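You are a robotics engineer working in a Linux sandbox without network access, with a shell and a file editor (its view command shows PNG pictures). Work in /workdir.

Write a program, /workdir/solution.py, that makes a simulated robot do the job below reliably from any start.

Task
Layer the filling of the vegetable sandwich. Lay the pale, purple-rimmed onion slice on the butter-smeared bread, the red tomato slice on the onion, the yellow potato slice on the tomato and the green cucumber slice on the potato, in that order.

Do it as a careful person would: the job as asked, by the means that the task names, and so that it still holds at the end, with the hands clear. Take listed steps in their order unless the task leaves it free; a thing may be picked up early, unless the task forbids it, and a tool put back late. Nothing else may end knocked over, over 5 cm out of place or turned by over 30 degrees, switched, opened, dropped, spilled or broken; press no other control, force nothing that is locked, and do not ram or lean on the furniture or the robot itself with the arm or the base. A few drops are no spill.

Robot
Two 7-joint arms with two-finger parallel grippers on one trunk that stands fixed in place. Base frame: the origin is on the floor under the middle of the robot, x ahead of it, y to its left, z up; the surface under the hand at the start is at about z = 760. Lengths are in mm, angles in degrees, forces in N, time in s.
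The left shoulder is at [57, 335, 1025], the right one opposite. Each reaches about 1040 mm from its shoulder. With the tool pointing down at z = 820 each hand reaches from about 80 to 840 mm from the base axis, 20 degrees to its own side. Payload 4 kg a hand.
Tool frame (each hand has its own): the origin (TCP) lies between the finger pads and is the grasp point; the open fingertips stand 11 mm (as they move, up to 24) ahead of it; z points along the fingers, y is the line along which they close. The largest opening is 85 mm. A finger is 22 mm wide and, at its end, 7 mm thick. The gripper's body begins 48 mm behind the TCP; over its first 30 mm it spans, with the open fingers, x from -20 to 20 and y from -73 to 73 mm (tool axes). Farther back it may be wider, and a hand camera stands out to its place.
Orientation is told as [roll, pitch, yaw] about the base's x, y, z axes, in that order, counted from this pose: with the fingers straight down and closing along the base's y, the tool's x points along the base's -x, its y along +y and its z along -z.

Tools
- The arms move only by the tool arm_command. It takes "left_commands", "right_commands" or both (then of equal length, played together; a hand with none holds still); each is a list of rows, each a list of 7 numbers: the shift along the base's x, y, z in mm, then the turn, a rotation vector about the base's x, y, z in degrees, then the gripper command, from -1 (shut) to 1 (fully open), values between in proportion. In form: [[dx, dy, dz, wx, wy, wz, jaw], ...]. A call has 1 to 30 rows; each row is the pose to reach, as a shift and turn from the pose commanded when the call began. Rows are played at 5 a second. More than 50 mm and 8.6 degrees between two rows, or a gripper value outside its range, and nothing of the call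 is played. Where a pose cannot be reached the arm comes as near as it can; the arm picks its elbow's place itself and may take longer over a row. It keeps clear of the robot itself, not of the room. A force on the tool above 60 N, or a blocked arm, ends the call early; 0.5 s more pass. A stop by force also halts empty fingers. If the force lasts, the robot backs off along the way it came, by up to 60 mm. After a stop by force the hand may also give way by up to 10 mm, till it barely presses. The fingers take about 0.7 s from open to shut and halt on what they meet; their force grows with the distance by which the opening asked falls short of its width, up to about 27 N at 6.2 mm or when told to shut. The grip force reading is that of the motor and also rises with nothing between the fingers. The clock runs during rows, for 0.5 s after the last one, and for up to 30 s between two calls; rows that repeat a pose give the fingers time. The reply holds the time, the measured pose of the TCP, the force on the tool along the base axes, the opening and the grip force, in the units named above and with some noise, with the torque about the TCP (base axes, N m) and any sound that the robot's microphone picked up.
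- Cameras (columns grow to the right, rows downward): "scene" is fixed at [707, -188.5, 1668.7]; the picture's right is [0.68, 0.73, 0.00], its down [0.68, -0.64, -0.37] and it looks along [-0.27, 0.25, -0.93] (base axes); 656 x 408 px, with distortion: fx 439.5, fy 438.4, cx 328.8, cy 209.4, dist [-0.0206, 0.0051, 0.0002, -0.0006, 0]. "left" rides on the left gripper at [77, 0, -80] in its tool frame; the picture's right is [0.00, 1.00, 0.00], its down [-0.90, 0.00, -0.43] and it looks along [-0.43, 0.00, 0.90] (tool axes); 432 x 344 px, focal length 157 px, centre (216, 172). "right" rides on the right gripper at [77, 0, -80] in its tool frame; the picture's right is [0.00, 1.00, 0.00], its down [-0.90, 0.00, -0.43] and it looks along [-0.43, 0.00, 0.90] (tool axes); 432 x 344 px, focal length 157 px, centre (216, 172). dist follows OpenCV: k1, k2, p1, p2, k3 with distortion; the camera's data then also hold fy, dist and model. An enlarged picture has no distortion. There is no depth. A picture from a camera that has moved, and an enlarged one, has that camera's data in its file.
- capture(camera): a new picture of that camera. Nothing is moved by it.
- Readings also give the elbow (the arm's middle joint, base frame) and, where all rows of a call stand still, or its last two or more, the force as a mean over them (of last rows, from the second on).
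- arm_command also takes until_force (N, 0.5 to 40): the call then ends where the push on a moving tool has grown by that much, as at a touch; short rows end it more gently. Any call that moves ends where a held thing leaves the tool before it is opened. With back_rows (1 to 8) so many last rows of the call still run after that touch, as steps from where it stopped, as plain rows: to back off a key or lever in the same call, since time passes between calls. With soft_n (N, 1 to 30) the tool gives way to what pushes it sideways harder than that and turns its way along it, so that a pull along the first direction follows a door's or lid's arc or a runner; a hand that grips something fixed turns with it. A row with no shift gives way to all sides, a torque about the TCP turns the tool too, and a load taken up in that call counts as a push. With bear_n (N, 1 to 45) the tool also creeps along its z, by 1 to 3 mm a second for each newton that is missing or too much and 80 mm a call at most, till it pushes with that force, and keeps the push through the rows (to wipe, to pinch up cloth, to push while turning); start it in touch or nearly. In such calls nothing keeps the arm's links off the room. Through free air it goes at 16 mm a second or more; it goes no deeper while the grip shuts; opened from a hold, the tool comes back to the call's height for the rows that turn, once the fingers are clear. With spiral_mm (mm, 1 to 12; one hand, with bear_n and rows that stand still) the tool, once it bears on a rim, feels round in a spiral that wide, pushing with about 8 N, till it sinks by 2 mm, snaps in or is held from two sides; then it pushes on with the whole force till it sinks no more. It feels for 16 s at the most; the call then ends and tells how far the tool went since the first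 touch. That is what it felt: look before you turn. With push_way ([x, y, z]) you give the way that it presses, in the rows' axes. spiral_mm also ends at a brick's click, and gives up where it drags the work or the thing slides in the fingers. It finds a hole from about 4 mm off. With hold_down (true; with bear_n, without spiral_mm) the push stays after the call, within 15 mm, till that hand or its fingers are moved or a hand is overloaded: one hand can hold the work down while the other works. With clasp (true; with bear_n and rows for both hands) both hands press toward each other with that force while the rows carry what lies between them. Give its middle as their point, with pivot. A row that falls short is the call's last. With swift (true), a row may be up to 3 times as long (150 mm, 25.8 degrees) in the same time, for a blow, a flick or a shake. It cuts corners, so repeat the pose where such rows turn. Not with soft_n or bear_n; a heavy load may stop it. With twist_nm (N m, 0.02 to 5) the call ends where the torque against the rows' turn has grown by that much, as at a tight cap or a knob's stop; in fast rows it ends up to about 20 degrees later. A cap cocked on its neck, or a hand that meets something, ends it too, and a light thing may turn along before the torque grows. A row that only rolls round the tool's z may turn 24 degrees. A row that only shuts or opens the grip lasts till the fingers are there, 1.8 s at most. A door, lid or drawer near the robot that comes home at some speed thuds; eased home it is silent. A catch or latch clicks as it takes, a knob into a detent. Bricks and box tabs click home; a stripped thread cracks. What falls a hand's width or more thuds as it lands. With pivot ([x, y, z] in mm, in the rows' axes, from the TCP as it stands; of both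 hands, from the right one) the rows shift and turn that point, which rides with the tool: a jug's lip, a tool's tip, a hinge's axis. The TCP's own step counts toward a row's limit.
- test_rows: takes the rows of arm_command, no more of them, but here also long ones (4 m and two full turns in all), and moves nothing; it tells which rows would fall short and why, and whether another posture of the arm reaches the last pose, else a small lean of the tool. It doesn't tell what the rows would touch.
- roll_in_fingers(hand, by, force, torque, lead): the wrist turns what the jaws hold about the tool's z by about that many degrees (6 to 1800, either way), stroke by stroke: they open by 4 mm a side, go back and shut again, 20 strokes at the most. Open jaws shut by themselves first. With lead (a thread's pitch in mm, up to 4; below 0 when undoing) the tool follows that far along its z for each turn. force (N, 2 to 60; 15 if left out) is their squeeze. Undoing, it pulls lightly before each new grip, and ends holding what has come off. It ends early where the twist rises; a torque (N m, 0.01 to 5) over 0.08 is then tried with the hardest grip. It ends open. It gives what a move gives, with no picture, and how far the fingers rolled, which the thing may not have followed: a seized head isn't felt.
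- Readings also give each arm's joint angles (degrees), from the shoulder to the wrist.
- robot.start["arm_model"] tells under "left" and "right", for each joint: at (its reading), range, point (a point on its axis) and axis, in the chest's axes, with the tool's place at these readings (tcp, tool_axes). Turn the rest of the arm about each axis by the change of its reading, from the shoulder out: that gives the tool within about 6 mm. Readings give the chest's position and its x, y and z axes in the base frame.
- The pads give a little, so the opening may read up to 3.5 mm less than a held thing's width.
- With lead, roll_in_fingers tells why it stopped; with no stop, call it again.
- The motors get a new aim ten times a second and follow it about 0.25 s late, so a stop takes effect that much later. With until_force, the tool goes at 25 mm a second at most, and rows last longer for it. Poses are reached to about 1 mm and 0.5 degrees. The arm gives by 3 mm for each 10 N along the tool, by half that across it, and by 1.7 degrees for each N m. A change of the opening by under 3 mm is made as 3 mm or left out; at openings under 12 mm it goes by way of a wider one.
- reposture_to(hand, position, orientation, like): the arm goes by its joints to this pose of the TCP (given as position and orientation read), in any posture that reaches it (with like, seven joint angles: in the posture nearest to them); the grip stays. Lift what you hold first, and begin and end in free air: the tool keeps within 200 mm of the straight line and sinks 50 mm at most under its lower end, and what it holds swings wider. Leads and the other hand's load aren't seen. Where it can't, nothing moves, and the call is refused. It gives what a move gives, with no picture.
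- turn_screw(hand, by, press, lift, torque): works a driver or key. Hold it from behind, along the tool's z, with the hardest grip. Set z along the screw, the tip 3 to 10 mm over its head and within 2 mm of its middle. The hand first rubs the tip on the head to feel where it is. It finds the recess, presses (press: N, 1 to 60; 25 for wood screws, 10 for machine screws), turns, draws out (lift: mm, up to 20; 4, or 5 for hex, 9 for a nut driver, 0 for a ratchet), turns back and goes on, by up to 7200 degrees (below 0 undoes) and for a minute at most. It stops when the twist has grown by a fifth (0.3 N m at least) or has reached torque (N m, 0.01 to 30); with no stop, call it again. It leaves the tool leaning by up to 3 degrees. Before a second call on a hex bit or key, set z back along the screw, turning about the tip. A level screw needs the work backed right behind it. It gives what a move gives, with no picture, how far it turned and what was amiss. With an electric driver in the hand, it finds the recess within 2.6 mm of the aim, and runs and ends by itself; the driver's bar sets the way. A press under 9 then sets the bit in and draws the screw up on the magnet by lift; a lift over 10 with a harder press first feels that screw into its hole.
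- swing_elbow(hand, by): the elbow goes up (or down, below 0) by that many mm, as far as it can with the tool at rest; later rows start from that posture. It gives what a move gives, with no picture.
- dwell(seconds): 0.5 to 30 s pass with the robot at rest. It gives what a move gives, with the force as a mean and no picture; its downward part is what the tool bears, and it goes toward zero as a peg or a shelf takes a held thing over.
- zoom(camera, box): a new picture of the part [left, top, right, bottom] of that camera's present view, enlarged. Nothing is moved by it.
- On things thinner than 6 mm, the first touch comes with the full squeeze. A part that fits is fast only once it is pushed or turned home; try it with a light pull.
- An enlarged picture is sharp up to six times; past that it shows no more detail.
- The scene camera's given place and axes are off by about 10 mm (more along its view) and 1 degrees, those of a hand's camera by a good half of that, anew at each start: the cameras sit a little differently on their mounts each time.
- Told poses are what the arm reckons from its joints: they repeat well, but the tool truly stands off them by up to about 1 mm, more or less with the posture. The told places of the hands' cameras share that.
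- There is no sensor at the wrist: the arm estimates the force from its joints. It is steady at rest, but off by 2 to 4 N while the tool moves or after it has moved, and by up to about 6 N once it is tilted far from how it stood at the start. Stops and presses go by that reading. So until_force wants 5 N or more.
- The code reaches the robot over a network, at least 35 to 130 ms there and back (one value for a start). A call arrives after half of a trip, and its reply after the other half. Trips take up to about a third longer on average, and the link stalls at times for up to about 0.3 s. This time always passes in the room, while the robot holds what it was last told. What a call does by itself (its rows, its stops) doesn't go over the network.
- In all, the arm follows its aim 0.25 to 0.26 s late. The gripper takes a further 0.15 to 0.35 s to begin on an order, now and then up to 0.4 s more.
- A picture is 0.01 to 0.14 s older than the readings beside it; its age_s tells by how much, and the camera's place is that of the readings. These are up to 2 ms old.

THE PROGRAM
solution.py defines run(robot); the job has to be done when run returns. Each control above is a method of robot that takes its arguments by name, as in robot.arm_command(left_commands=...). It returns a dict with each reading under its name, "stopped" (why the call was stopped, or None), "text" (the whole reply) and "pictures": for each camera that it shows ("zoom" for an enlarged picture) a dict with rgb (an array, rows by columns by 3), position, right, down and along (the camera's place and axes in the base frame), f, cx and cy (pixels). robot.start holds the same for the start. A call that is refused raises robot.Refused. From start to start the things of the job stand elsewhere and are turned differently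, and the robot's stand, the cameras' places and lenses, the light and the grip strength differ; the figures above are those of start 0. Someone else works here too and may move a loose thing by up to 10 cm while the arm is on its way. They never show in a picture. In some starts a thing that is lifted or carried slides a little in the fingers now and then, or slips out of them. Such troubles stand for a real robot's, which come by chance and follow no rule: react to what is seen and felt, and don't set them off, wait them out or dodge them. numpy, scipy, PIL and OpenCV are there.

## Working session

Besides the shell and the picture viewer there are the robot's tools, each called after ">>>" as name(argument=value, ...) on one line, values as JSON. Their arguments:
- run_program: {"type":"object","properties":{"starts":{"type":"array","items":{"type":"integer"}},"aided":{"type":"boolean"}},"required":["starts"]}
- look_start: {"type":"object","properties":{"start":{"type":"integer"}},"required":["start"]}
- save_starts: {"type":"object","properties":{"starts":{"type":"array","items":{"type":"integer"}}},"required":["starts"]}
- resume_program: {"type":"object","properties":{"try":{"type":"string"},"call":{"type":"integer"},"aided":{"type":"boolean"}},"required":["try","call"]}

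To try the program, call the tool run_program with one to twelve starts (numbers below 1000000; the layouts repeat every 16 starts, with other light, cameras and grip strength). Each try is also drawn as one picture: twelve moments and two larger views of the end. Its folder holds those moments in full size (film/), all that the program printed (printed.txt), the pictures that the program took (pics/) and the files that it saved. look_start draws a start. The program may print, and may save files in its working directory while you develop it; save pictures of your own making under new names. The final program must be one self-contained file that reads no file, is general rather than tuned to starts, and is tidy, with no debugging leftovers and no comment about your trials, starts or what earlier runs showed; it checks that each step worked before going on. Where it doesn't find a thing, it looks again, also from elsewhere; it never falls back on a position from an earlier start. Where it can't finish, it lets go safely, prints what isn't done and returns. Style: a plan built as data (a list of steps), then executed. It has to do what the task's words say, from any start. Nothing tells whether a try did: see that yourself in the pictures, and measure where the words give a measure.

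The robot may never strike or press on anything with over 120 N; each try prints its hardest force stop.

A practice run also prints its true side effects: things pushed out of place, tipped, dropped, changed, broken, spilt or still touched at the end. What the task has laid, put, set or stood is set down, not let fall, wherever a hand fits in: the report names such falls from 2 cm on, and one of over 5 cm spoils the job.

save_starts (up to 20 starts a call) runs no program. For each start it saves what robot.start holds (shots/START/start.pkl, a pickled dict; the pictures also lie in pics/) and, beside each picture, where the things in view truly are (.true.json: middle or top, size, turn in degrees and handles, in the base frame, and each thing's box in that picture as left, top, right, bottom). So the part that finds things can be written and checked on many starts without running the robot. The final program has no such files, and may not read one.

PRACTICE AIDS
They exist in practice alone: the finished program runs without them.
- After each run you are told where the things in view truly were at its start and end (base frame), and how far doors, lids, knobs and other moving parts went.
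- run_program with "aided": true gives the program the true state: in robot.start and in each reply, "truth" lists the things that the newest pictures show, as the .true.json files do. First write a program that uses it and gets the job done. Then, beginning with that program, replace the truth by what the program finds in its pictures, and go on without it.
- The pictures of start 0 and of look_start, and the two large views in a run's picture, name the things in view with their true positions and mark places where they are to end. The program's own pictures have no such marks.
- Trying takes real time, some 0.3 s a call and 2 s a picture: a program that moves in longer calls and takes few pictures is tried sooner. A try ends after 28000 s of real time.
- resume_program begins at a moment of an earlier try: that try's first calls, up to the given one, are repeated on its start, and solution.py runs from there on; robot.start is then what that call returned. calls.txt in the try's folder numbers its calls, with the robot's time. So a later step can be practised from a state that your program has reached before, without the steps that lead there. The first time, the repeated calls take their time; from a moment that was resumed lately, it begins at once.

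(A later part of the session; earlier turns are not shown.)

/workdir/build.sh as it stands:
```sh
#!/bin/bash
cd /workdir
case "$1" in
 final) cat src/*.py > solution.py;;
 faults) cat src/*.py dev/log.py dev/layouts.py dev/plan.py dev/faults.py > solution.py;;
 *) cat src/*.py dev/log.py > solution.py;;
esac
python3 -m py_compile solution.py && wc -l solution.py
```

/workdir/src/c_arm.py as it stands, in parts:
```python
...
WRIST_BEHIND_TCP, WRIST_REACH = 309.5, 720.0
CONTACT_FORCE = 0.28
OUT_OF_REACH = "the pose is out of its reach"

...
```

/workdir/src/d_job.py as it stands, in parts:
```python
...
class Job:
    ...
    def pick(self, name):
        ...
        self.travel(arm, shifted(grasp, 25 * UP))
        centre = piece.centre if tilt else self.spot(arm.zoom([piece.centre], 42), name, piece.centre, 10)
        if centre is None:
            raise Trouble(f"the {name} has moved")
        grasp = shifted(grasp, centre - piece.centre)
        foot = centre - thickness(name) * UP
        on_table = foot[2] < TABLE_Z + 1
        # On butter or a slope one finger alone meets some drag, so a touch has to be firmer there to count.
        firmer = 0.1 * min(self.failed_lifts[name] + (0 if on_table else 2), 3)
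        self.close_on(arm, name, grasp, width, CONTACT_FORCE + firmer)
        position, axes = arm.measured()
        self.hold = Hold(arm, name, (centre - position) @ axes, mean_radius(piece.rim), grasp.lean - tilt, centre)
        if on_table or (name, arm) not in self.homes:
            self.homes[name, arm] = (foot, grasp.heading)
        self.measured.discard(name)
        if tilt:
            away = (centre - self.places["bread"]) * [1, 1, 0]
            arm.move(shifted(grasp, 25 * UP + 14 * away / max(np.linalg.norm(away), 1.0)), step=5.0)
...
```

```bash
cd /workdir && grep -i -h "dent" runs/012_*/log.txt | head -5; for d in runs/00[5-9]_* runs/01[0-1]_*; do echo "$d: $(head -c 420 $d/printed.txt | tr '\n' '|')"; done 2>/dev/null | cut -c1-480 | head -24
```

```text
 tomato slice stroke 3.05 lean 0: 50.5>50.4/0.23 49.5>49.7/0.75 49.0>50.0/0.95 48.5>49.3/0.08S 48.0>47.9/0.10 47.5>47.9/0.05 DENT
 cucumber slice stroke 8.0 lean 17: 37.5>37.4/0.70 37.0>38.2/0.47 36.5>36.7/0.03S 36.0>35.6/0.08 35.5>35.6/0.03 DENT
 tomato slice stroke 3.05 lean 0: 49.5>49.6/0.83 49.0>49.3/0.68 48.5>48.3/0.07S 48.0>48.3/0.08 47.5>47.2/0.05 DENT
 cucumber slice stroke 3.05 lean 0: 35.5>35.6/0.82 35.0>36.0/0.58 34.5>35.1/0.02 34.0>34.4/0.07 33.5>33.6/0.05 DENT
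 boiled potato slice stroke 3.05 lean 0: 39.5>39.7/0.92 39.0>40.0/0.92 38.5>39.1/1.18 38.0>38.9/2.03 37.5>37.7/0.08S 37.0>36.8/0.10 36.5>36.8/0.07 DENT
runs/006_start0: l up t 1.2 [473.4, 266.8, 1072.1] err [-0.1  0.1  0. ] rot 0.1 F [0.0, 0.1, -0.1] w 85.3 gf 0.1 q [-30, 24, -58, 83, 20, 84, 152] |l home t 7.6 [389.0, 279.7, 1044.4] err [-1.  -0.3 -0.6] rot 0.4 F [0.1, 0.6, 1.4] w 85.3 gf 0.1 q [-48, -18, -44, 122, -18, 48, 13] |r up t 8.3 [496.1, -221.6, 1046.8] err [0.  0.  0.1] rot 0.1 F [0.7, 0.2, -0.5] w 85.3 gf 0.1 q [-23, 32, -63, 81, 28, 84, 141] |r home t 14.6 [390.9, -280
runs/007_start1: l up t 1.3 [475.8, 261.9, 1048.7] err [-0.1  0.1  0. ] rot 0.1 F [0.0, 0.0, 0.1] w 85.1 gf 0.1 q [-29, 26, -59, 86, 22, 81, 150] |l home t 7.6 [390.0, 279.4, 1044.9] err [ 0.  -0.6 -0.1] rot 0.2 F [2.5, 0.0, -0.9] w 85.1 gf 0.0 q [-49, -18, -44, 122, -19, 48, 14] |r up t 8.4 [504.4, -202.2, 1045.6] err [0. 0. 0.] rot 0.0 F [-0.3, -2.4, -2.5] w 85.1 gf 0.0 q [-14, 29, -49, 79, 21, 82, 146] |r home t 14.8 [390.1, -280.
runs/007_start2: l up t 1.3 [543.3, 293.0, 975.2] err [-0.1  0.1  0. ] rot 0.1 F [0.0, 0.0, 0.0] w 85.3 gf 0.1 q [-26, 37, -54, 83, 30, 75, 150] |l home t 7.7 [389.6, 279.9, 1045.4] err [-0.4 -0.1  0.4] rot 0.1 F [-1.1, 1.7, 1.5] w 85.3 gf 0.1 q [-44, -17, -41, 122, -16, 47, 10] |r up t 8.5 [511.4, -183.1, 969.9] err [-0.1  0.   0. ] rot 0.1 F [-0.2, 0.3, 0.1] w 85.3 gf 0.0 q [-9, 33, -44, 86, 24, 71, 142] |r home t 14.9 [390.5, -280
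runs/007_start3: l up t 1.3 [504.5, 201.8, 1048.9] err [-0.1  0.   0. ] rot 0.0 F [0.1, 0.2, -0.1] w 85.1 gf 0.1 q [-12, 28, -46, 78, 20, 82, 147] |l home t 7.7 [389.9, 279.7, 1044.1] err [-0.1 -0.3 -0.9] rot 0.6 F [-1.2, -0.3, 3.7] w 85.1 gf 0.1 q [-33, -15, -35, 122, -9, 46, 2] |r up t 8.4 [477.0, -260.9, 1069.8] err [0. 0. 0.] rot 0.1 F [-0.3, 0.4, -1.0] w 85.1 gf 0.0 q [-34, 32, -75, 82, 31, 88, 141] |r home t 14.8 [390.8, -280.0
runs/007_start6: l up t 1.3 [568.4, 266.1, 973.3] err [-0.1  0.1  0. ] rot 0.2 F [0.0, 0.0, 0.0] w 85.2 gf 0.1 q [-14, 36, -37, 78, 22, 74, 156] |l home t 7.7 [391.1, 280.8, 1045.4] err [1.1 0.8 0.4] rot 0.3 F [1.8, -0.1, -0.5] w 85.2 gf 0.1 q [-23, -14, -28, 122, -6, 45, -2] |r up t 8.5 [444.1, -117.7, 1076.4] err [0.  0.1 0. ] rot 0.1 F [-0.1, 0.4, -0.8] w 85.2 gf 0.1 q [7, 21, -32, 79, 11, 84, 141] |r home t 14.9 [390.3, -280.4, 1
runs/008_start6: rows 1 shift 0.0| d 0.5 45.5>45.1/0.1(1.4s) 45.0>45.1/0.1(0.8s) ~45.1 45.8>46.3/0.0(1.3s) 45.3>46.3/0.0(0.7s) ~46.3| d 1.2 46.2>46.3/0.0(1.4s) 45.0>46.3/0.0(0.8s) ~46.3 46.5>46.3/0.0(1.4s) 45.3>46.3/0.0(0.8s) ~46.3| d 2.0 47.0>47.3/0.0(1.2s) 45.0>44.4/0.0(1.3s) ~44.4 47.3>47.3/0.0(1.4s) 45.3>44.4/0.1(1.3s) ~44.4| d 2.8 47.8>48.5/0.0(1.1s) 45.0>45.1/0.0(1.4s) ~45.1 48.1>48.5/0.0(1.1s) 45.3>45.1/0.0(1.3s) ~45.1| d 3.05
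runs/009_start0: check tomato: the views of the tomato do not agree|check potato: the potato does not show from enough sides|check potato: the potato does not show from enough sides|check potato: the potato does not show from enough sides|check potato: the potato does not show from enough sides|check potato: the potato does not show from enough sides|check potato: the potato does not show from enough sides|lay cucumber: the cucumber 
runs/010_start0: Done: onion, tomato, potato and cucumber lie on the buttered bread in that order.|
runs/010_start13: pick onion: row 1 steps farther than a row can; nothing moved|pick onion: row 1 steps farther than a row can; nothing moved|pick onion: row 1 steps farther than a row can; nothing moved|pick onion: row 1 steps farther than a row can; nothing moved|pick onion: row 1 steps farther than a row can; nothing moved|pick onion: row 1 steps farther than a row can; nothing moved|pick onion: row 1 steps farther than a row can; 
runs/010_start7: Done: onion, tomato, potato and cucumber lie on the buttered bread in that order.|
runs/010_start8: Done: onion, tomato, potato and cucumber lie on the buttered bread in that order.|
runs/011_start0: 
```

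```bash
cd /workdir && python3 - <<'E'
def sub(f,a,b):
    s=open(f).read(); assert s.count(a)==1,(f,a); open(f,'w').write(s.replace(a,b))
sub('src/c_arm.py','CONTACT_FORCE = 0.28\n','CONTACT_FORCE, HOLDING_FORCE = 0.28, 0.35\n')
sub('src/d_job.py','firmer = 0.1 * min(','firmer = 0.08 * min(')
sub('src/d_job.py','CONTACT_FORCE + firmer','HOLDING_FORCE + firmer')
E
./build.sh final; cp -r src keep/src_027
python3 - <<'E'
import ast,re
src=open('/workdir/solution.py').read(); t=ast.parse(src)
names=set()
for n in ast.walk(t):
    if isinstance(n,(ast.FunctionDef,ast.ClassDef)): names.add(n.name)
    if isinstance(n,ast.Name) and isinstance(n.ctx,ast.Store): names.add(n.id)
    if isinstance(n,ast.Attribute) and isinstance(n.ctx,ast.Store): names.add(n.attr)
    if isinstance(n,ast.alias): names.add(n.asname or n.name)
    if isinstance(n,ast.arg): names.add(n.arg)
print('used once:',[n for n in names if len(re.findall(r'\b'+re.escape(n)+r'\b',src))<2])
for f in ast.walk(t):
    if isinstance(f,ast.FunctionDef):
        st={n.id for n in ast.walk(f) if isinstance(n,ast.Name) and isinstance(n.ctx,ast.Store)}|{a.arg for a in f.args.args}
        ld={n.id for n in ast.walk(f) if isinstance(n,ast.Name) and isinstance(n.ctx,ast.Load)}
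        if st-ld-{'_','self'}: print(f.name,st-ld)
print([ (i,len(l)) for i,l in enumerate(src.splitlines(),1) if len(l)>120])
print(re.findall(r'open\(|truth|pickle|trial|\brun \d|start \d',src))
E
grep -n "#" solution.py | grep -v -- "------"
```

```text
1268 solution.py
used once: []
round_things {'_', 'score'}
[]
[]
15:# radius and oval: mean and swing of the outline; tint: log(R/G), log(B/G) of the cut face.
135:# centre: middle of the top face; rim: its edge, from the centre; support: share of the edge seen.
345:# centre: middle of the top face; rim: its edge, from the centre; gradient: its rise along x and y;
346:# misfit: grows as the outlines disagree or have gaps.
440:        # The table's apron and legs are wooden too; they drop out of what is wood both at and under its top.
448:        # Steel walls mirror the wood and rims overhang it, so the steepest views decide what is bare table.
500:# heading: where the camera side of the hand points; lean: how far the fingers tilt that way.
685:# offset: the slice's centre in the tool frame; lean: the tool's lean at which the slice is level.
687:# The camera stands height above a thing and side beside it, with the hand turned inward and leaning.
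692:# x, distance from the middle and outward heading of a hand that overlooks the table.
1101:        # On butter or a slope one finger alone meets some drag, so a touch has to be firmer there to count.
```

>>> run_program(starts=[400,401,402,403,404,405,406,407])

```text
start 400: the program ran to its end; ended at 410 s after 293 calls; force stops 0; side effects: none; picture: runs/027_start400/film.png
truly, at the start (base frame, mm): onion slice middle [714.0, 34.0, 764.0], turned -94.0 degrees; butter-smeared bread slice middle [462.0, -33.0, 786.0]; tomato slice middle [595.0, 128.0, 764.0], turned -18.0 degrees; boiled potato slice middle [424.0, 117.0, 764.0], turned -96.0 degrees; cucumber slice middle [796.0, -19.0, 763.0], turned 112.0 degrees; steel plate of salad slices middle [490.0, 405.0, 769.0], turned -90.0 degrees; steel butter spoon middle [453.0, -231.0, 766.0], turned 77.0 degrees; bread slice middle [448.0, -38.0, 773.0]; speckled side plate middle [446.0, -41.0, 769.0], turned -90.0 degrees; bread slice middle [762.0, 468.0, 786.0]; block of soft butter middle [785.0, 261.0, 777.0]; bread slice middle [759.0, 470.0, 773.0]; steel butter dish middle [785.0, 260.0, 767.0], turned -90.0 degrees; plate of spare bread middle [760.0, 470.0, 769.0], turned -50.0 degrees; tomato ketchup bottle flip lid middle [825.0, -350.0, 960.0], turned to -0.0 degrees (shut 0.0, open 150.0); tiny steel salt bowl middle [802.0, -255.0, 774.0], turned -90.0 degrees
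truly, at the end (base frame, mm): onion slice middle [460.0, -32.0, 795.0], turned -108.0 degrees; butter-smeared bread slice middle [462.0, -33.0, 786.0]; tomato slice middle [463.0, -35.0, 803.0], turned -99.0 degrees; boiled potato slice middle [463.0, -35.0, 811.0], turned -88.0 degrees; cucumber slice middle [463.0, -35.0, 819.0], turned 36.0 degrees; lunch box lid middle [680.0, -523.0, 827.0], turned to -0.0 degrees (shut 0.0, open 105.0); steel plate of salad slices middle [490.0, 405.0, 769.0], turned -90.0 degrees; lunch box middle [680.0, -520.0, 782.0], turned -2.0 degrees; steel plate of onion and potato middle [490.0, 660.0, 769.0], turned -90.0 degrees; tomato ketchup bottle flip lid middle [825.0, -350.0, 960.0], turned to -0.0 degrees (shut 0.0, open 150.0); bread slice middle [762.0, 468.0, 786.0]; bread slice middle [759.0, 470.0, 773.0]; plate of spare bread middle [760.0, 470.0, 769.0], turned -50.0 degrees; sandwich press lid middle [557.0, -795.0, 853.0], turned to -0.0 degrees (shut 0.0, open 100.0); tomato ketchup bottle middle [825.0, -350.0, 858.0], turned -98.0 degrees; steel butter spoon middle [453.0, -231.0, 766.0], turned 77.0 degrees
truly, parts that move: tomato ketchup bottle flip lid turns from 0 (shut) to 150 (open) degrees: -0 at the start, -0 to -0 on the way, -0 at the end; lunch box lid turns from 0 (shut) to 105 (open) degrees: -0 at the start, -0 to -0 on the way, -0 at the end; sandwich press lid turns from 0 (shut) to 100 (open) degrees: -0 at the start, -0 to -0 on the way, -0 at the end; dial turns from 0 (shut) to 355 (open) degrees: 0 at the start, 0 to 0 on the way, 0 at the end
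Done: onion, tomato, potato and cucumber lie on the buttered bread in that order.

start 401: the program ran to its end; ended at 446 s after 315 calls; force stops 0; side effects: none; picture: runs/027_start401/film.png
truly, at the start (base frame, mm): onion slice middle [733.0, -97.0, 764.0], turned -50.0 degrees; butter-smeared bread slice middle [462.0, -83.0, 786.0]; tomato slice middle [671.0, 103.0, 764.0], turned 160.0 degrees; boiled potato slice middle [384.0, 130.0, 764.0], turned 73.0 degrees; cucumber slice middle [473.0, 47.0, 763.0], turned 156.0 degrees; bread slice middle [448.0, -88.0, 773.0]; speckled side plate middle [446.0, -90.0, 769.0], turned -90.0 degrees; steel butter spoon middle [453.0, -281.0, 766.0], turned 77.0 degrees; steel plate of salad slices middle [490.0, 355.0, 769.0], turned -90.0 degrees
truly, at the end (base frame, mm): onion slice middle [459.0, -82.0, 795.0], turned -27.0 degrees; butter-smeared bread slice middle [462.0, -83.0, 786.0]; tomato slice middle [459.0, -82.0, 803.0], turned 104.0 degrees; boiled potato slice middle [460.0, -82.0, 812.0], turned 79.0 degrees; cucumber slice middle [461.0, -84.0, 819.0], turned -125.0 degrees; lunch box lid middle [680.0, -573.0, 827.0], turned to -0.0 degrees (shut 0.0, open 105.0); steel plate of salad slices middle [490.0, 355.0, 769.0], turned -90.0 degrees; steel plate of onion and potato middle [490.0, 610.0, 769.0], turned -90.0 degrees; lunch box middle [680.0, -570.0, 782.0], turned -2.0 degrees; steel butter spoon middle [453.0, -281.0, 766.0], turned 77.0 degrees; bread slice middle [762.0, 418.0, 786.0]; bread slice middle [759.0, 420.0, 773.0]; tomato ketchup bottle middle [825.0, -400.0, 858.0], turned -98.0 degrees; plate of spare bread middle [760.0, 420.0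, 769.0], turned -50.0 degrees; steel chutney spoon middle [762.0, 571.0, 766.0], turned -6.0 degrees; dial middle [840.0, -530.0, 808.0], turned to 0.0 degrees (shut 0.0, open 355.0)
truly, parts that move: tomato ketchup bottle flip lid turns from 0 (shut) to 150 (open) degrees: -0 at the start, -0 to -0 on the way, -0 at the end; lunch box lid turns from 0 (shut) to 105 (open) degrees: -0 at the start, -0 to -0 on the way, -0 at the end; dial turns from 0 (shut) to 355 (open) degrees: 0 at the start, 0 to 0 on the way, 0 at the end
Done: onion, tomato, potato and cucumber lie on the buttered bread in that order.

start 402: the program ran to its end; ended at 461 s after 313 calls; force stops 0; side effects: none; picture: runs/027_start402/film.png
truly, at the start (base frame, mm): onion slice middle [665.0, -105.0, 764.0], turned -64.0 degrees; butter-smeared bread slice middle [462.0, -33.0, 786.0]; tomato slice middle [403.0, 172.0, 764.0], turned -12.0 degrees; boiled potato slice middle [538.0, 187.0, 764.0], turned -71.0 degrees; cucumber slice middle [683.0, -10.0, 763.0], turned -66.0 degrees; steel butter spoon middle [453.0, -231.0, 766.0], turned 77.0 degrees; bread slice middle [448.0, -38.0, 773.0]; speckled side plate middle [446.0, -41.0, 769.0], turned -90.0 degrees; steel plate of salad slices middle [490.0, 405.0, 769.0], turned -90.0 degrees; tomato ketchup bottle flip lid middle [825.0, -350.0, 960.0], turned to -0.0 degrees (shut 0.0, open 150.0); block of soft butter middle [785.0, 261.0, 777.0]; steel butter dish middle [785.0, 260.0, 767.0], turned -90.0 degrees; tomato ketchup bottle middle [825.0, -350.0, 858.0], turned -98.0 degrees; tiny steel salt bowl middle [802.0, -255.0, 774.0], turned -90.0 degrees; steel bowl of green chutney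 middle [828.0, 100.0, 782.0], turned -90.0 degrees; small steel dip bowl middle [838.0, -150.0, 778.0], turned -90.0 degrees
truly, at the end (base frame, mm): onion slice middle [461.0, -33.0, 795.0], turned -18.0 degrees; butter-smeared bread slice middle [462.0, -33.0, 786.0]; tomato slice middle [463.0, -31.0, 803.0], turned -1.0 degrees; boiled potato slice middle [463.0, -33.0, 811.0], turned -96.0 degrees; cucumber slice middle [463.0, -31.0, 819.0], turned -69.0 degrees; lunch box lid middle [680.0, -523.0, 827.0], turned to -0.0 degrees (shut 0.0, open 105.0); steel plate of salad slices middle [490.0, 405.0, 769.0], turned -90.0 degrees; lunch box middle [680.0, -520.0, 782.0], turned -2.0 degrees; steel plate of onion and potato middle [490.0, 660.0, 769.0], turned -90.0 degrees; tomato ketchup bottle flip lid middle [825.0, -350.0, 960.0], turned to -0.0 degrees (shut 0.0, open 150.0); sandwich press lid middle [557.0, -795.0, 853.0], turned to -0.0 degrees (shut 0.0, open 100.0); tomato ketchup bottle middle [825.0, -350.0, 858.0], turned -98.0 degrees; steel butter spoon middle [453.0, -231.0, 766.0], turned 77.0 degrees; dial middle [840.0, -480.0, 808.0], turned to 0.0 degrees (shut 0.0, open 355.0); sandwich press middle [534.0, -795.0, 794.0], turned 90.0 degrees; kitchen timer middle [840.0, -480.0, 777.0], turned -90.0 degrees
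truly, parts that move: tomato ketchup bottle flip lid turns from 0 (shut) to 150 (open) degrees: -0 at the start, -0 to -0 on the way, -0 at the end; lunch box lid turns from 0 (shut) to 105 (open) degrees: -0 at the start, -0 to -0 on the way, -0 at the end; sandwich press lid turns from 0 (shut) to 100 (open) degrees: -0 at the start, -0 to -0 on the way, -0 at the end; sandwich press switch turns from -7 (shut) to 7 (open) degrees: -7 at the start, -7 to -7 on the way, -7 at the end; dial turns from 0 (shut) to 355 (open) degrees: 0 at the start, 0 to 0 on the way, 0 at the end
Done: onion, tomato, potato and cucumber lie on the buttered bread in that order.

start 403: the program ran to its end; ended at 466 s after 317 calls; force stops 0; side effects: none; picture: runs/027_start403/film.png
truly, at the start (base frame, mm): onion slice middle [608.0, -349.0, 764.0], turned -57.0 degrees; butter-smeared bread slice middle [512.0, -33.0, 786.0]; tomato slice middle [722.0, 277.0, 764.0], turned 95.0 degrees; boiled potato slice middle [459.0, 101.0, 764.0], turned -31.0 degrees; cucumber slice middle [817.0, -3.0, 763.0], turned 96.0 degrees; steel butter spoon middle [503.0, -231.0, 766.0], turned 77.0 degrees; bread slice middle [498.0, -38.0, 773.0]; speckled side plate middle [496.0, -40.0, 769.0], turned -90.0 degrees; steel plate of salad slices middle [540.0, 405.0, 769.0], turned -90.0 degrees; block of soft butter middle [835.0, 261.0, 777.0]; steel butter dish middle [835.0, 260.0, 767.0], turned -90.0 degrees; tiny steel salt bowl middle [852.0, -255.0, 774.0], turned -90.0 degrees; bread slice middle [812.0, 468.0, 786.0]; tomato ketchup bottle middle [875.0, -350.0, 858.0], turned -98.0 degrees; lunch box lid middle [730.0, -523.0, 827.0], turned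 to -0.0 degrees (shut 0.0, open 105.0); bread slice middle [809.0, 470.0, 773.0]
truly, at the end (base frame, mm): onion slice middle [509.0, -33.0, 796.0], turned -22.0 degrees; butter-smeared bread slice middle [512.0, -33.0, 786.0]; tomato slice middle [510.0, -32.0, 803.0], turned 81.0 degrees; boiled potato slice middle [511.0, -33.0, 812.0], turned 10.0 degrees; cucumber slice middle [510.0, -33.0, 819.0], turned 17.0 degrees; steel plate of salad slices middle [540.0, 405.0, 769.0], turned -90.0 degrees; lunch box lid middle [730.0, -523.0, 827.0], turned to -0.0 degrees (shut 0.0, open 105.0); steel plate of onion and potato middle [540.0, 660.0, 769.0], turned -90.0 degrees; lunch box middle [730.0, -520.0, 782.0], turned -2.0 degrees; sandwich press lid middle [607.0, -795.0, 853.0], turned to -0.0 degrees (shut 0.0, open 100.0); steel butter spoon middle [503.0, -231.0, 766.0], turned 77.0 degrees; bread slice middle [812.0, 468.0, 786.0]; bread slice middle [809.0, 470.0, 773.0]; plate of spare bread middle [810.0, 470.0, 769.0], turned -50.0 degrees; sandwich press middle [584.0, -795.0, 794.0], turned 90.0 degrees; tomato ketchup bottle middle [875.0, -350.0, 858.0], turned -98.0 degrees
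truly, parts that move: lunch box lid turns from 0 (shut) to 105 (open) degrees: -0 at the start, -0 to -0 on the way, -0 at the end; sandwich press lid turns from 0 (shut) to 100 (open) degrees: -0 at the start, -0 to -0 on the way, -0 at the end; tomato ketchup bottle flip lid turns from 0 (shut) to 150 (open) degrees: -0 at the start, -0 to -0 on the way, -0 at the end
Done: onion, tomato, potato and cucumber lie on the buttered bread in that order.

start 404: the program ran to its end; ended at 435 s after 305 calls; force stops 0; side effects: none; picture: runs/027_start404/film.png
truly, at the start (base frame, mm): onion slice middle [688.0, -210.0, 764.0], turned -137.0 degrees; butter-smeared bread slice middle [462.0, -33.0, 786.0]; tomato slice middle [692.0, 32.0, 764.0], turned -23.0 degrees; boiled potato slice middle [454.0, 85.0, 764.0], turned -177.0 degrees; cucumber slice middle [529.0, 152.0, 763.0], turned 153.0 degrees; steel plate of salad slices middle [490.0, 405.0, 769.0], turned -90.0 degrees; sandwich press lid middle [557.0, -795.0, 853.0], turned to -0.0 degrees (shut 0.0, open 100.0); bread slice middle [448.0, -38.0, 773.0]; speckled side plate middle [446.0, -41.0, 769.0], turned -90.0 degrees; block of soft butter middle [785.0, 261.0, 777.0]; sandwich press middle [534.0, -795.0, 794.0], turned 90.0 degrees; steel butter dish middle [785.0, 260.0, 767.0], turned -90.0 degrees; lunch box lid middle [680.0, -523.0, 827.0], turned to -0.0 degrees (shut 0.0, open 105.0)
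truly, at the end (base frame, mm): onion slice middle [460.0, -32.0, 796.0], turned -31.0 degrees; butter-smeared bread slice middle [462.0, -33.0, 786.0]; tomato slice middle [462.0, -31.0, 803.0], turned -16.0 degrees; boiled potato slice middle [459.0, -33.0, 812.0], turned 133.0 degrees; cucumber slice middle [461.0, -34.0, 819.0], turned 142.0 degrees; lunch box lid middle [680.0, -523.0, 827.0], turned to -0.0 degrees (shut 0.0, open 105.0); steel plate of salad slices middle [490.0, 405.0, 769.0], turned -90.0 degrees; lunch box middle [680.0, -520.0, 782.0], turned -2.0 degrees; steel plate of onion and potato middle [490.0, 660.0, 769.0], turned -90.0 degrees; tomato ketchup bottle flip lid middle [825.0, -350.0, 960.0], turned to -0.0 degrees (shut 0.0, open 150.0); bread slice middle [762.0, 468.0, 786.0]; sandwich press switch middle [671.0, -685.0, 788.0], turned to -7.0 degrees (shut -7.0, open 7.0); bread slice middle [759.0, 470.0, 773.0]; plate of spare bread middle [760.0, 470.0, 769.0], turned -50.0 degrees; sandwich press lid middle [557.0, -795.0, 853.0], turned to -0.0 degrees (shut 0.0, open 100.0); tomato ketchup bottle middle [825.0, -350.0, 858.0], turned -98.0 degrees
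truly, parts that move: sandwich press lid turns from 0 (shut) to 100 (open) degrees: -0 at the start, -0 to -0 on the way, -0 at the end; lunch box lid turns from 0 (shut) to 105 (open) degrees: -0 at the start, -0 to -0 on the way, -0 at the end; sandwich press switch turns from -7 (shut) to 7 (open) degrees: -7 at the start, -7 to -7 on the way, -7 at the end; tomato ketchup bottle flip lid turns from 0 (shut) to 150 (open) degrees: -0 at the start, -0 to -0 on the way, -0 at the end; dial turns from 0 (shut) to 355 (open) degrees: 0 at the start, 0 to 0 on the way, 0 at the end
Done: onion, tomato, potato and cucumber lie on the buttered bread in that order.

start 405: the program ran to its end; ended at 463 s after 313 calls; force stops 0; side effects: none; picture: runs/027_start405/film.png
truly, at the start (base frame, mm): onion slice middle [591.0, -216.0, 764.0], turned -60.0 degrees; butter-smeared bread slice middle [462.0, 17.0, 786.0]; tomato slice middle [737.0, 50.0, 764.0], turned 80.0 degrees; boiled potato slice middle [673.0, 338.0, 764.0], turned 73.0 degrees; cucumber slice middle [594.0, -91.0, 763.0], turned 4.0 degrees; steel butter spoon middle [453.0, -181.0, 766.0], turned 77.0 degrees; bread slice middle [448.0, 12.0, 773.0]; speckled side plate middle [446.0, 9.0, 769.0], turned -90.0 degrees; tomato ketchup bottle flip lid middle [825.0, -300.0, 960.0], turned to -0.0 degrees (shut 0.0, open 150.0); steel plate of salad slices middle [490.0, 455.0, 769.0], turned -90.0 degrees; lunch box lid middle [680.0, -473.0, 827.0], turned to -0.0 degrees (shut 0.0, open 105.0); tomato ketchup bottle middle [825.0, -300.0, 858.0], turned -98.0 degrees; block of soft butter middle [785.0, 311.0, 777.0]; lunch box middle [680.0, -470.0, 782.0],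 turned -2.0 degrees; steel butter dish middle [785.0, 310.0, 767.0], turned -90.0 degrees; tiny steel salt bowl middle [802.0, -205.0, 774.0], turned -90.0 degrees
truly, at the end (base frame, mm): onion slice middle [460.0, 17.0, 795.0], turned -20.0 degrees; butter-smeared bread slice middle [462.0, 17.0, 786.0]; tomato slice middle [461.0, 18.0, 803.0], turned 64.0 degrees; boiled potato slice middle [462.0, 17.0, 811.0], turned 65.0 degrees; cucumber slice middle [461.0, 17.0, 819.0], turned 11.0 degrees; lunch box lid middle [680.0, -473.0, 827.0], turned to -0.0 degrees (shut 0.0, open 105.0); steel plate of salad slices middle [490.0, 455.0, 769.0], turned -90.0 degrees; lunch box middle [680.0, -470.0, 782.0], turned -2.0 degrees; sandwich press lid middle [557.0, -745.0, 853.0], turned to -0.0 degrees (shut 0.0, open 100.0); sandwich press switch middle [671.0, -635.0, 788.0], turned to -7.0 degrees (shut -7.0, open 7.0); bread slice middle [762.0, 518.0, 786.0]; tomato ketchup bottle flip lid middle [825.0, -300.0, 960.0], turned to -0.0 degrees (shut 0.0, open 150.0); steel plate of onion and potato middle [490.0, 710.0, 769.0], turned -90.0 degrees; sandwich press middle [534.0, -745.0, 794.0], turned 90.0 degrees; bread slice middle [759.0, 520.0, 773.0]; plate of spare bread middle [760.0, 520.0, 769.0], turned -50.0 degrees
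truly, parts that move: tomato ketchup bottle flip lid turns from 0 (shut) to 150 (open) degrees: -0 at the start, -0 to -0 on the way, -0 at the end; lunch box lid turns from 0 (shut) to 105 (open) degrees: -0 at the start, -0 to -0 on the way, -0 at the end; sandwich press switch turns from -7 (shut) to 7 (open) degrees: -7 at the start, -7 to -7 on the way, -7 at the end; sandwich press lid turns from 0 (shut) to 100 (open) degrees: -0 at the start, -0 to -0 on the way, -0 at the end; dial turns from 0 (shut) to 355 (open) degrees: 0 at the start, 0 to 0 on the way, 0 at the end
Done: onion, tomato, potato and cucumber lie on the buttered bread in that order.

start 406: the program ran to its end; ended at 455 s after 320 calls; force stops 0; side effects: none; picture: runs/027_start406/film.png
truly, at the start (base frame, mm): onion slice middle [581.0, -93.0, 764.0], turned -117.0 degrees; butter-smeared bread slice middle [462.0, -33.0, 786.0]; tomato slice middle [415.0, 200.0, 764.0], turned -158.0 degrees; boiled potato slice middle [415.0, 102.0, 764.0], turned 47.0 degrees; cucumber slice middle [567.0, 114.0, 763.0], turned 109.0 degrees; steel butter spoon middle [453.0, -231.0, 766.0], turned 77.0 degrees; bread slice middle [448.0, -38.0, 773.0]; speckled side plate middle [446.0, -41.0, 769.0], turned -90.0 degrees; steel plate of salad slices middle [490.0, 405.0, 769.0], turned -90.0 degrees; tomato ketchup bottle flip lid middle [825.0, -350.0, 960.0], turned to -0.0 degrees (shut 0.0, open 150.0); block of soft butter middle [785.0, 261.0, 777.0]; tiny steel salt bowl middle [802.0, -255.0, 774.0], turned -90.0 degrees; steel butter dish middle [785.0, 260.0, 767.0], turned -90.0 degrees; small steel dip bowl middle [838.0, -150.0, 778.0], turned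 -90.0 degrees; tomato ketchup bottle middle [825.0, -350.0, 858.0], turned -98.0 degrees; bread slice middle [762.0, 468.0, 786.0]
truly, at the end (base frame, mm): onion slice middle [460.0, -33.0, 795.0], turned -44.0 degrees; butter-smeared bread slice middle [462.0, -33.0, 785.0]; tomato slice middle [460.0, -35.0, 803.0], turned -109.0 degrees; boiled potato slice middle [460.0, -34.0, 812.0], turned 88.0 degrees; cucumber slice middle [461.0, -36.0, 819.0], turned 100.0 degrees; lunch box lid middle [680.0, -523.0, 827.0], turned to -0.0 degrees (shut 0.0, open 105.0); steel plate of salad slices middle [490.0, 405.0, 769.0], turned -90.0 degrees; lunch box middle [680.0, -520.0, 782.0], turned -2.0 degrees; steel plate of onion and potato middle [490.0, 660.0, 769.0], turned -90.0 degrees; bread slice middle [759.0, 470.0, 773.0]; plate of spare bread middle [760.0, 470.0, 769.0], turned -50.0 degrees; sandwich press lid middle [557.0, -795.0, 853.0], turned to -0.0 degrees (shut 0.0, open 100.0); tomato ketchup bottle middle [825.0, -350.0, 858.0], turned -98.0 degrees; steel butter spoon middle [453.0, -231.0, 766.0], turned 77.0 degrees; dial middle [840.0, -480.0, 808.0], turned to 0.0 degrees (shut 0.0, open 355.0); sandwich press middle [534.0, -795.0, 794.0], turned 90.0 degrees
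truly, parts that move: tomato ketchup bottle flip lid turns from 0 (shut) to 150 (open) degrees: -0 at the start, -0 to -0 on the way, -0 at the end; lunch box lid turns from 0 (shut) to 105 (open) degrees: -0 at the start, -0 to -0 on the way, -0 at the end; dial turns from 0 (shut) to 355 (open) degrees: 0 at the start, 0 to 0 on the way, 0 at the end; sandwich press lid turns from 0 (shut) to 100 (open) degrees: -0 at the start, -0 to -0 on the way, -0 at the end
Done: onion, tomato, potato and cucumber lie on the buttered bread in that order.

start 407: the program ran to its end; ended at 411 s after 285 calls; force stops 0; side effects: none; picture: runs/027_start407/film.png
truly, at the start (base frame, mm): onion slice middle [652.0, -626.0, 764.0], turned -59.0 degrees; butter-smeared bread slice middle [586.0, -349.0, 786.0]; tomato slice middle [794.0, -383.0, 764.0], turned -36.0 degrees; boiled potato slice middle [712.0, -398.0, 764.0], turned 138.0 degrees; cucumber slice middle [749.0, -611.0, 763.0], turned -173.0 degrees; steel butter spoon middle [440.0, -483.0, 766.0], turned 32.0 degrees; bread slice middle [573.0, -344.0, 773.0]; speckled side plate middle [570.0, -344.0, 769.0], turned -135.0 degrees; lunch box lid middle [394.0, -850.0, 827.0], turned to -0.0 degrees (shut 0.0, open 105.0); lunch box middle [396.0, -848.0, 782.0], turned -47.0 degrees
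truly, at the end (base frame, mm): onion slice middle [587.0, -347.0, 795.0], turned -54.0 degrees; butter-smeared bread slice middle [586.0, -349.0, 786.0]; tomato slice middle [589.0, -349.0, 803.0], turned -53.0 degrees; boiled potato slice middle [586.0, -348.0, 812.0], turned 152.0 degrees; cucumber slice middle [588.0, -348.0, 819.0], turned -178.0 degrees; steel butter spoon middle [440.0, -483.0, 766.0], turned 32.0 degrees; bread slice middle [573.0, -344.0, 773.0]; speckled side plate middle [570.0, -344.0, 769.0], turned -135.0 degrees; tiny steel salt bowl middle [670.0, -747.0, 774.0], turned -135.0 degrees; tomato ketchup bottle middle [619.0, -831.0, 858.0], turned -143.0 degrees; small steel dip bowl middle [769.0, -698.0, 778.0], turned -135.0 degrees
truly, parts that move: lunch box lid turns from 0 (shut) to 105 (open) degrees: -0 at the start, -0 to -0 on the way, -0 at the end
pick tomato: the tomato is not where it was expected
Done: onion, tomato, potato and cucumber lie on the buttered bread in that order.
```

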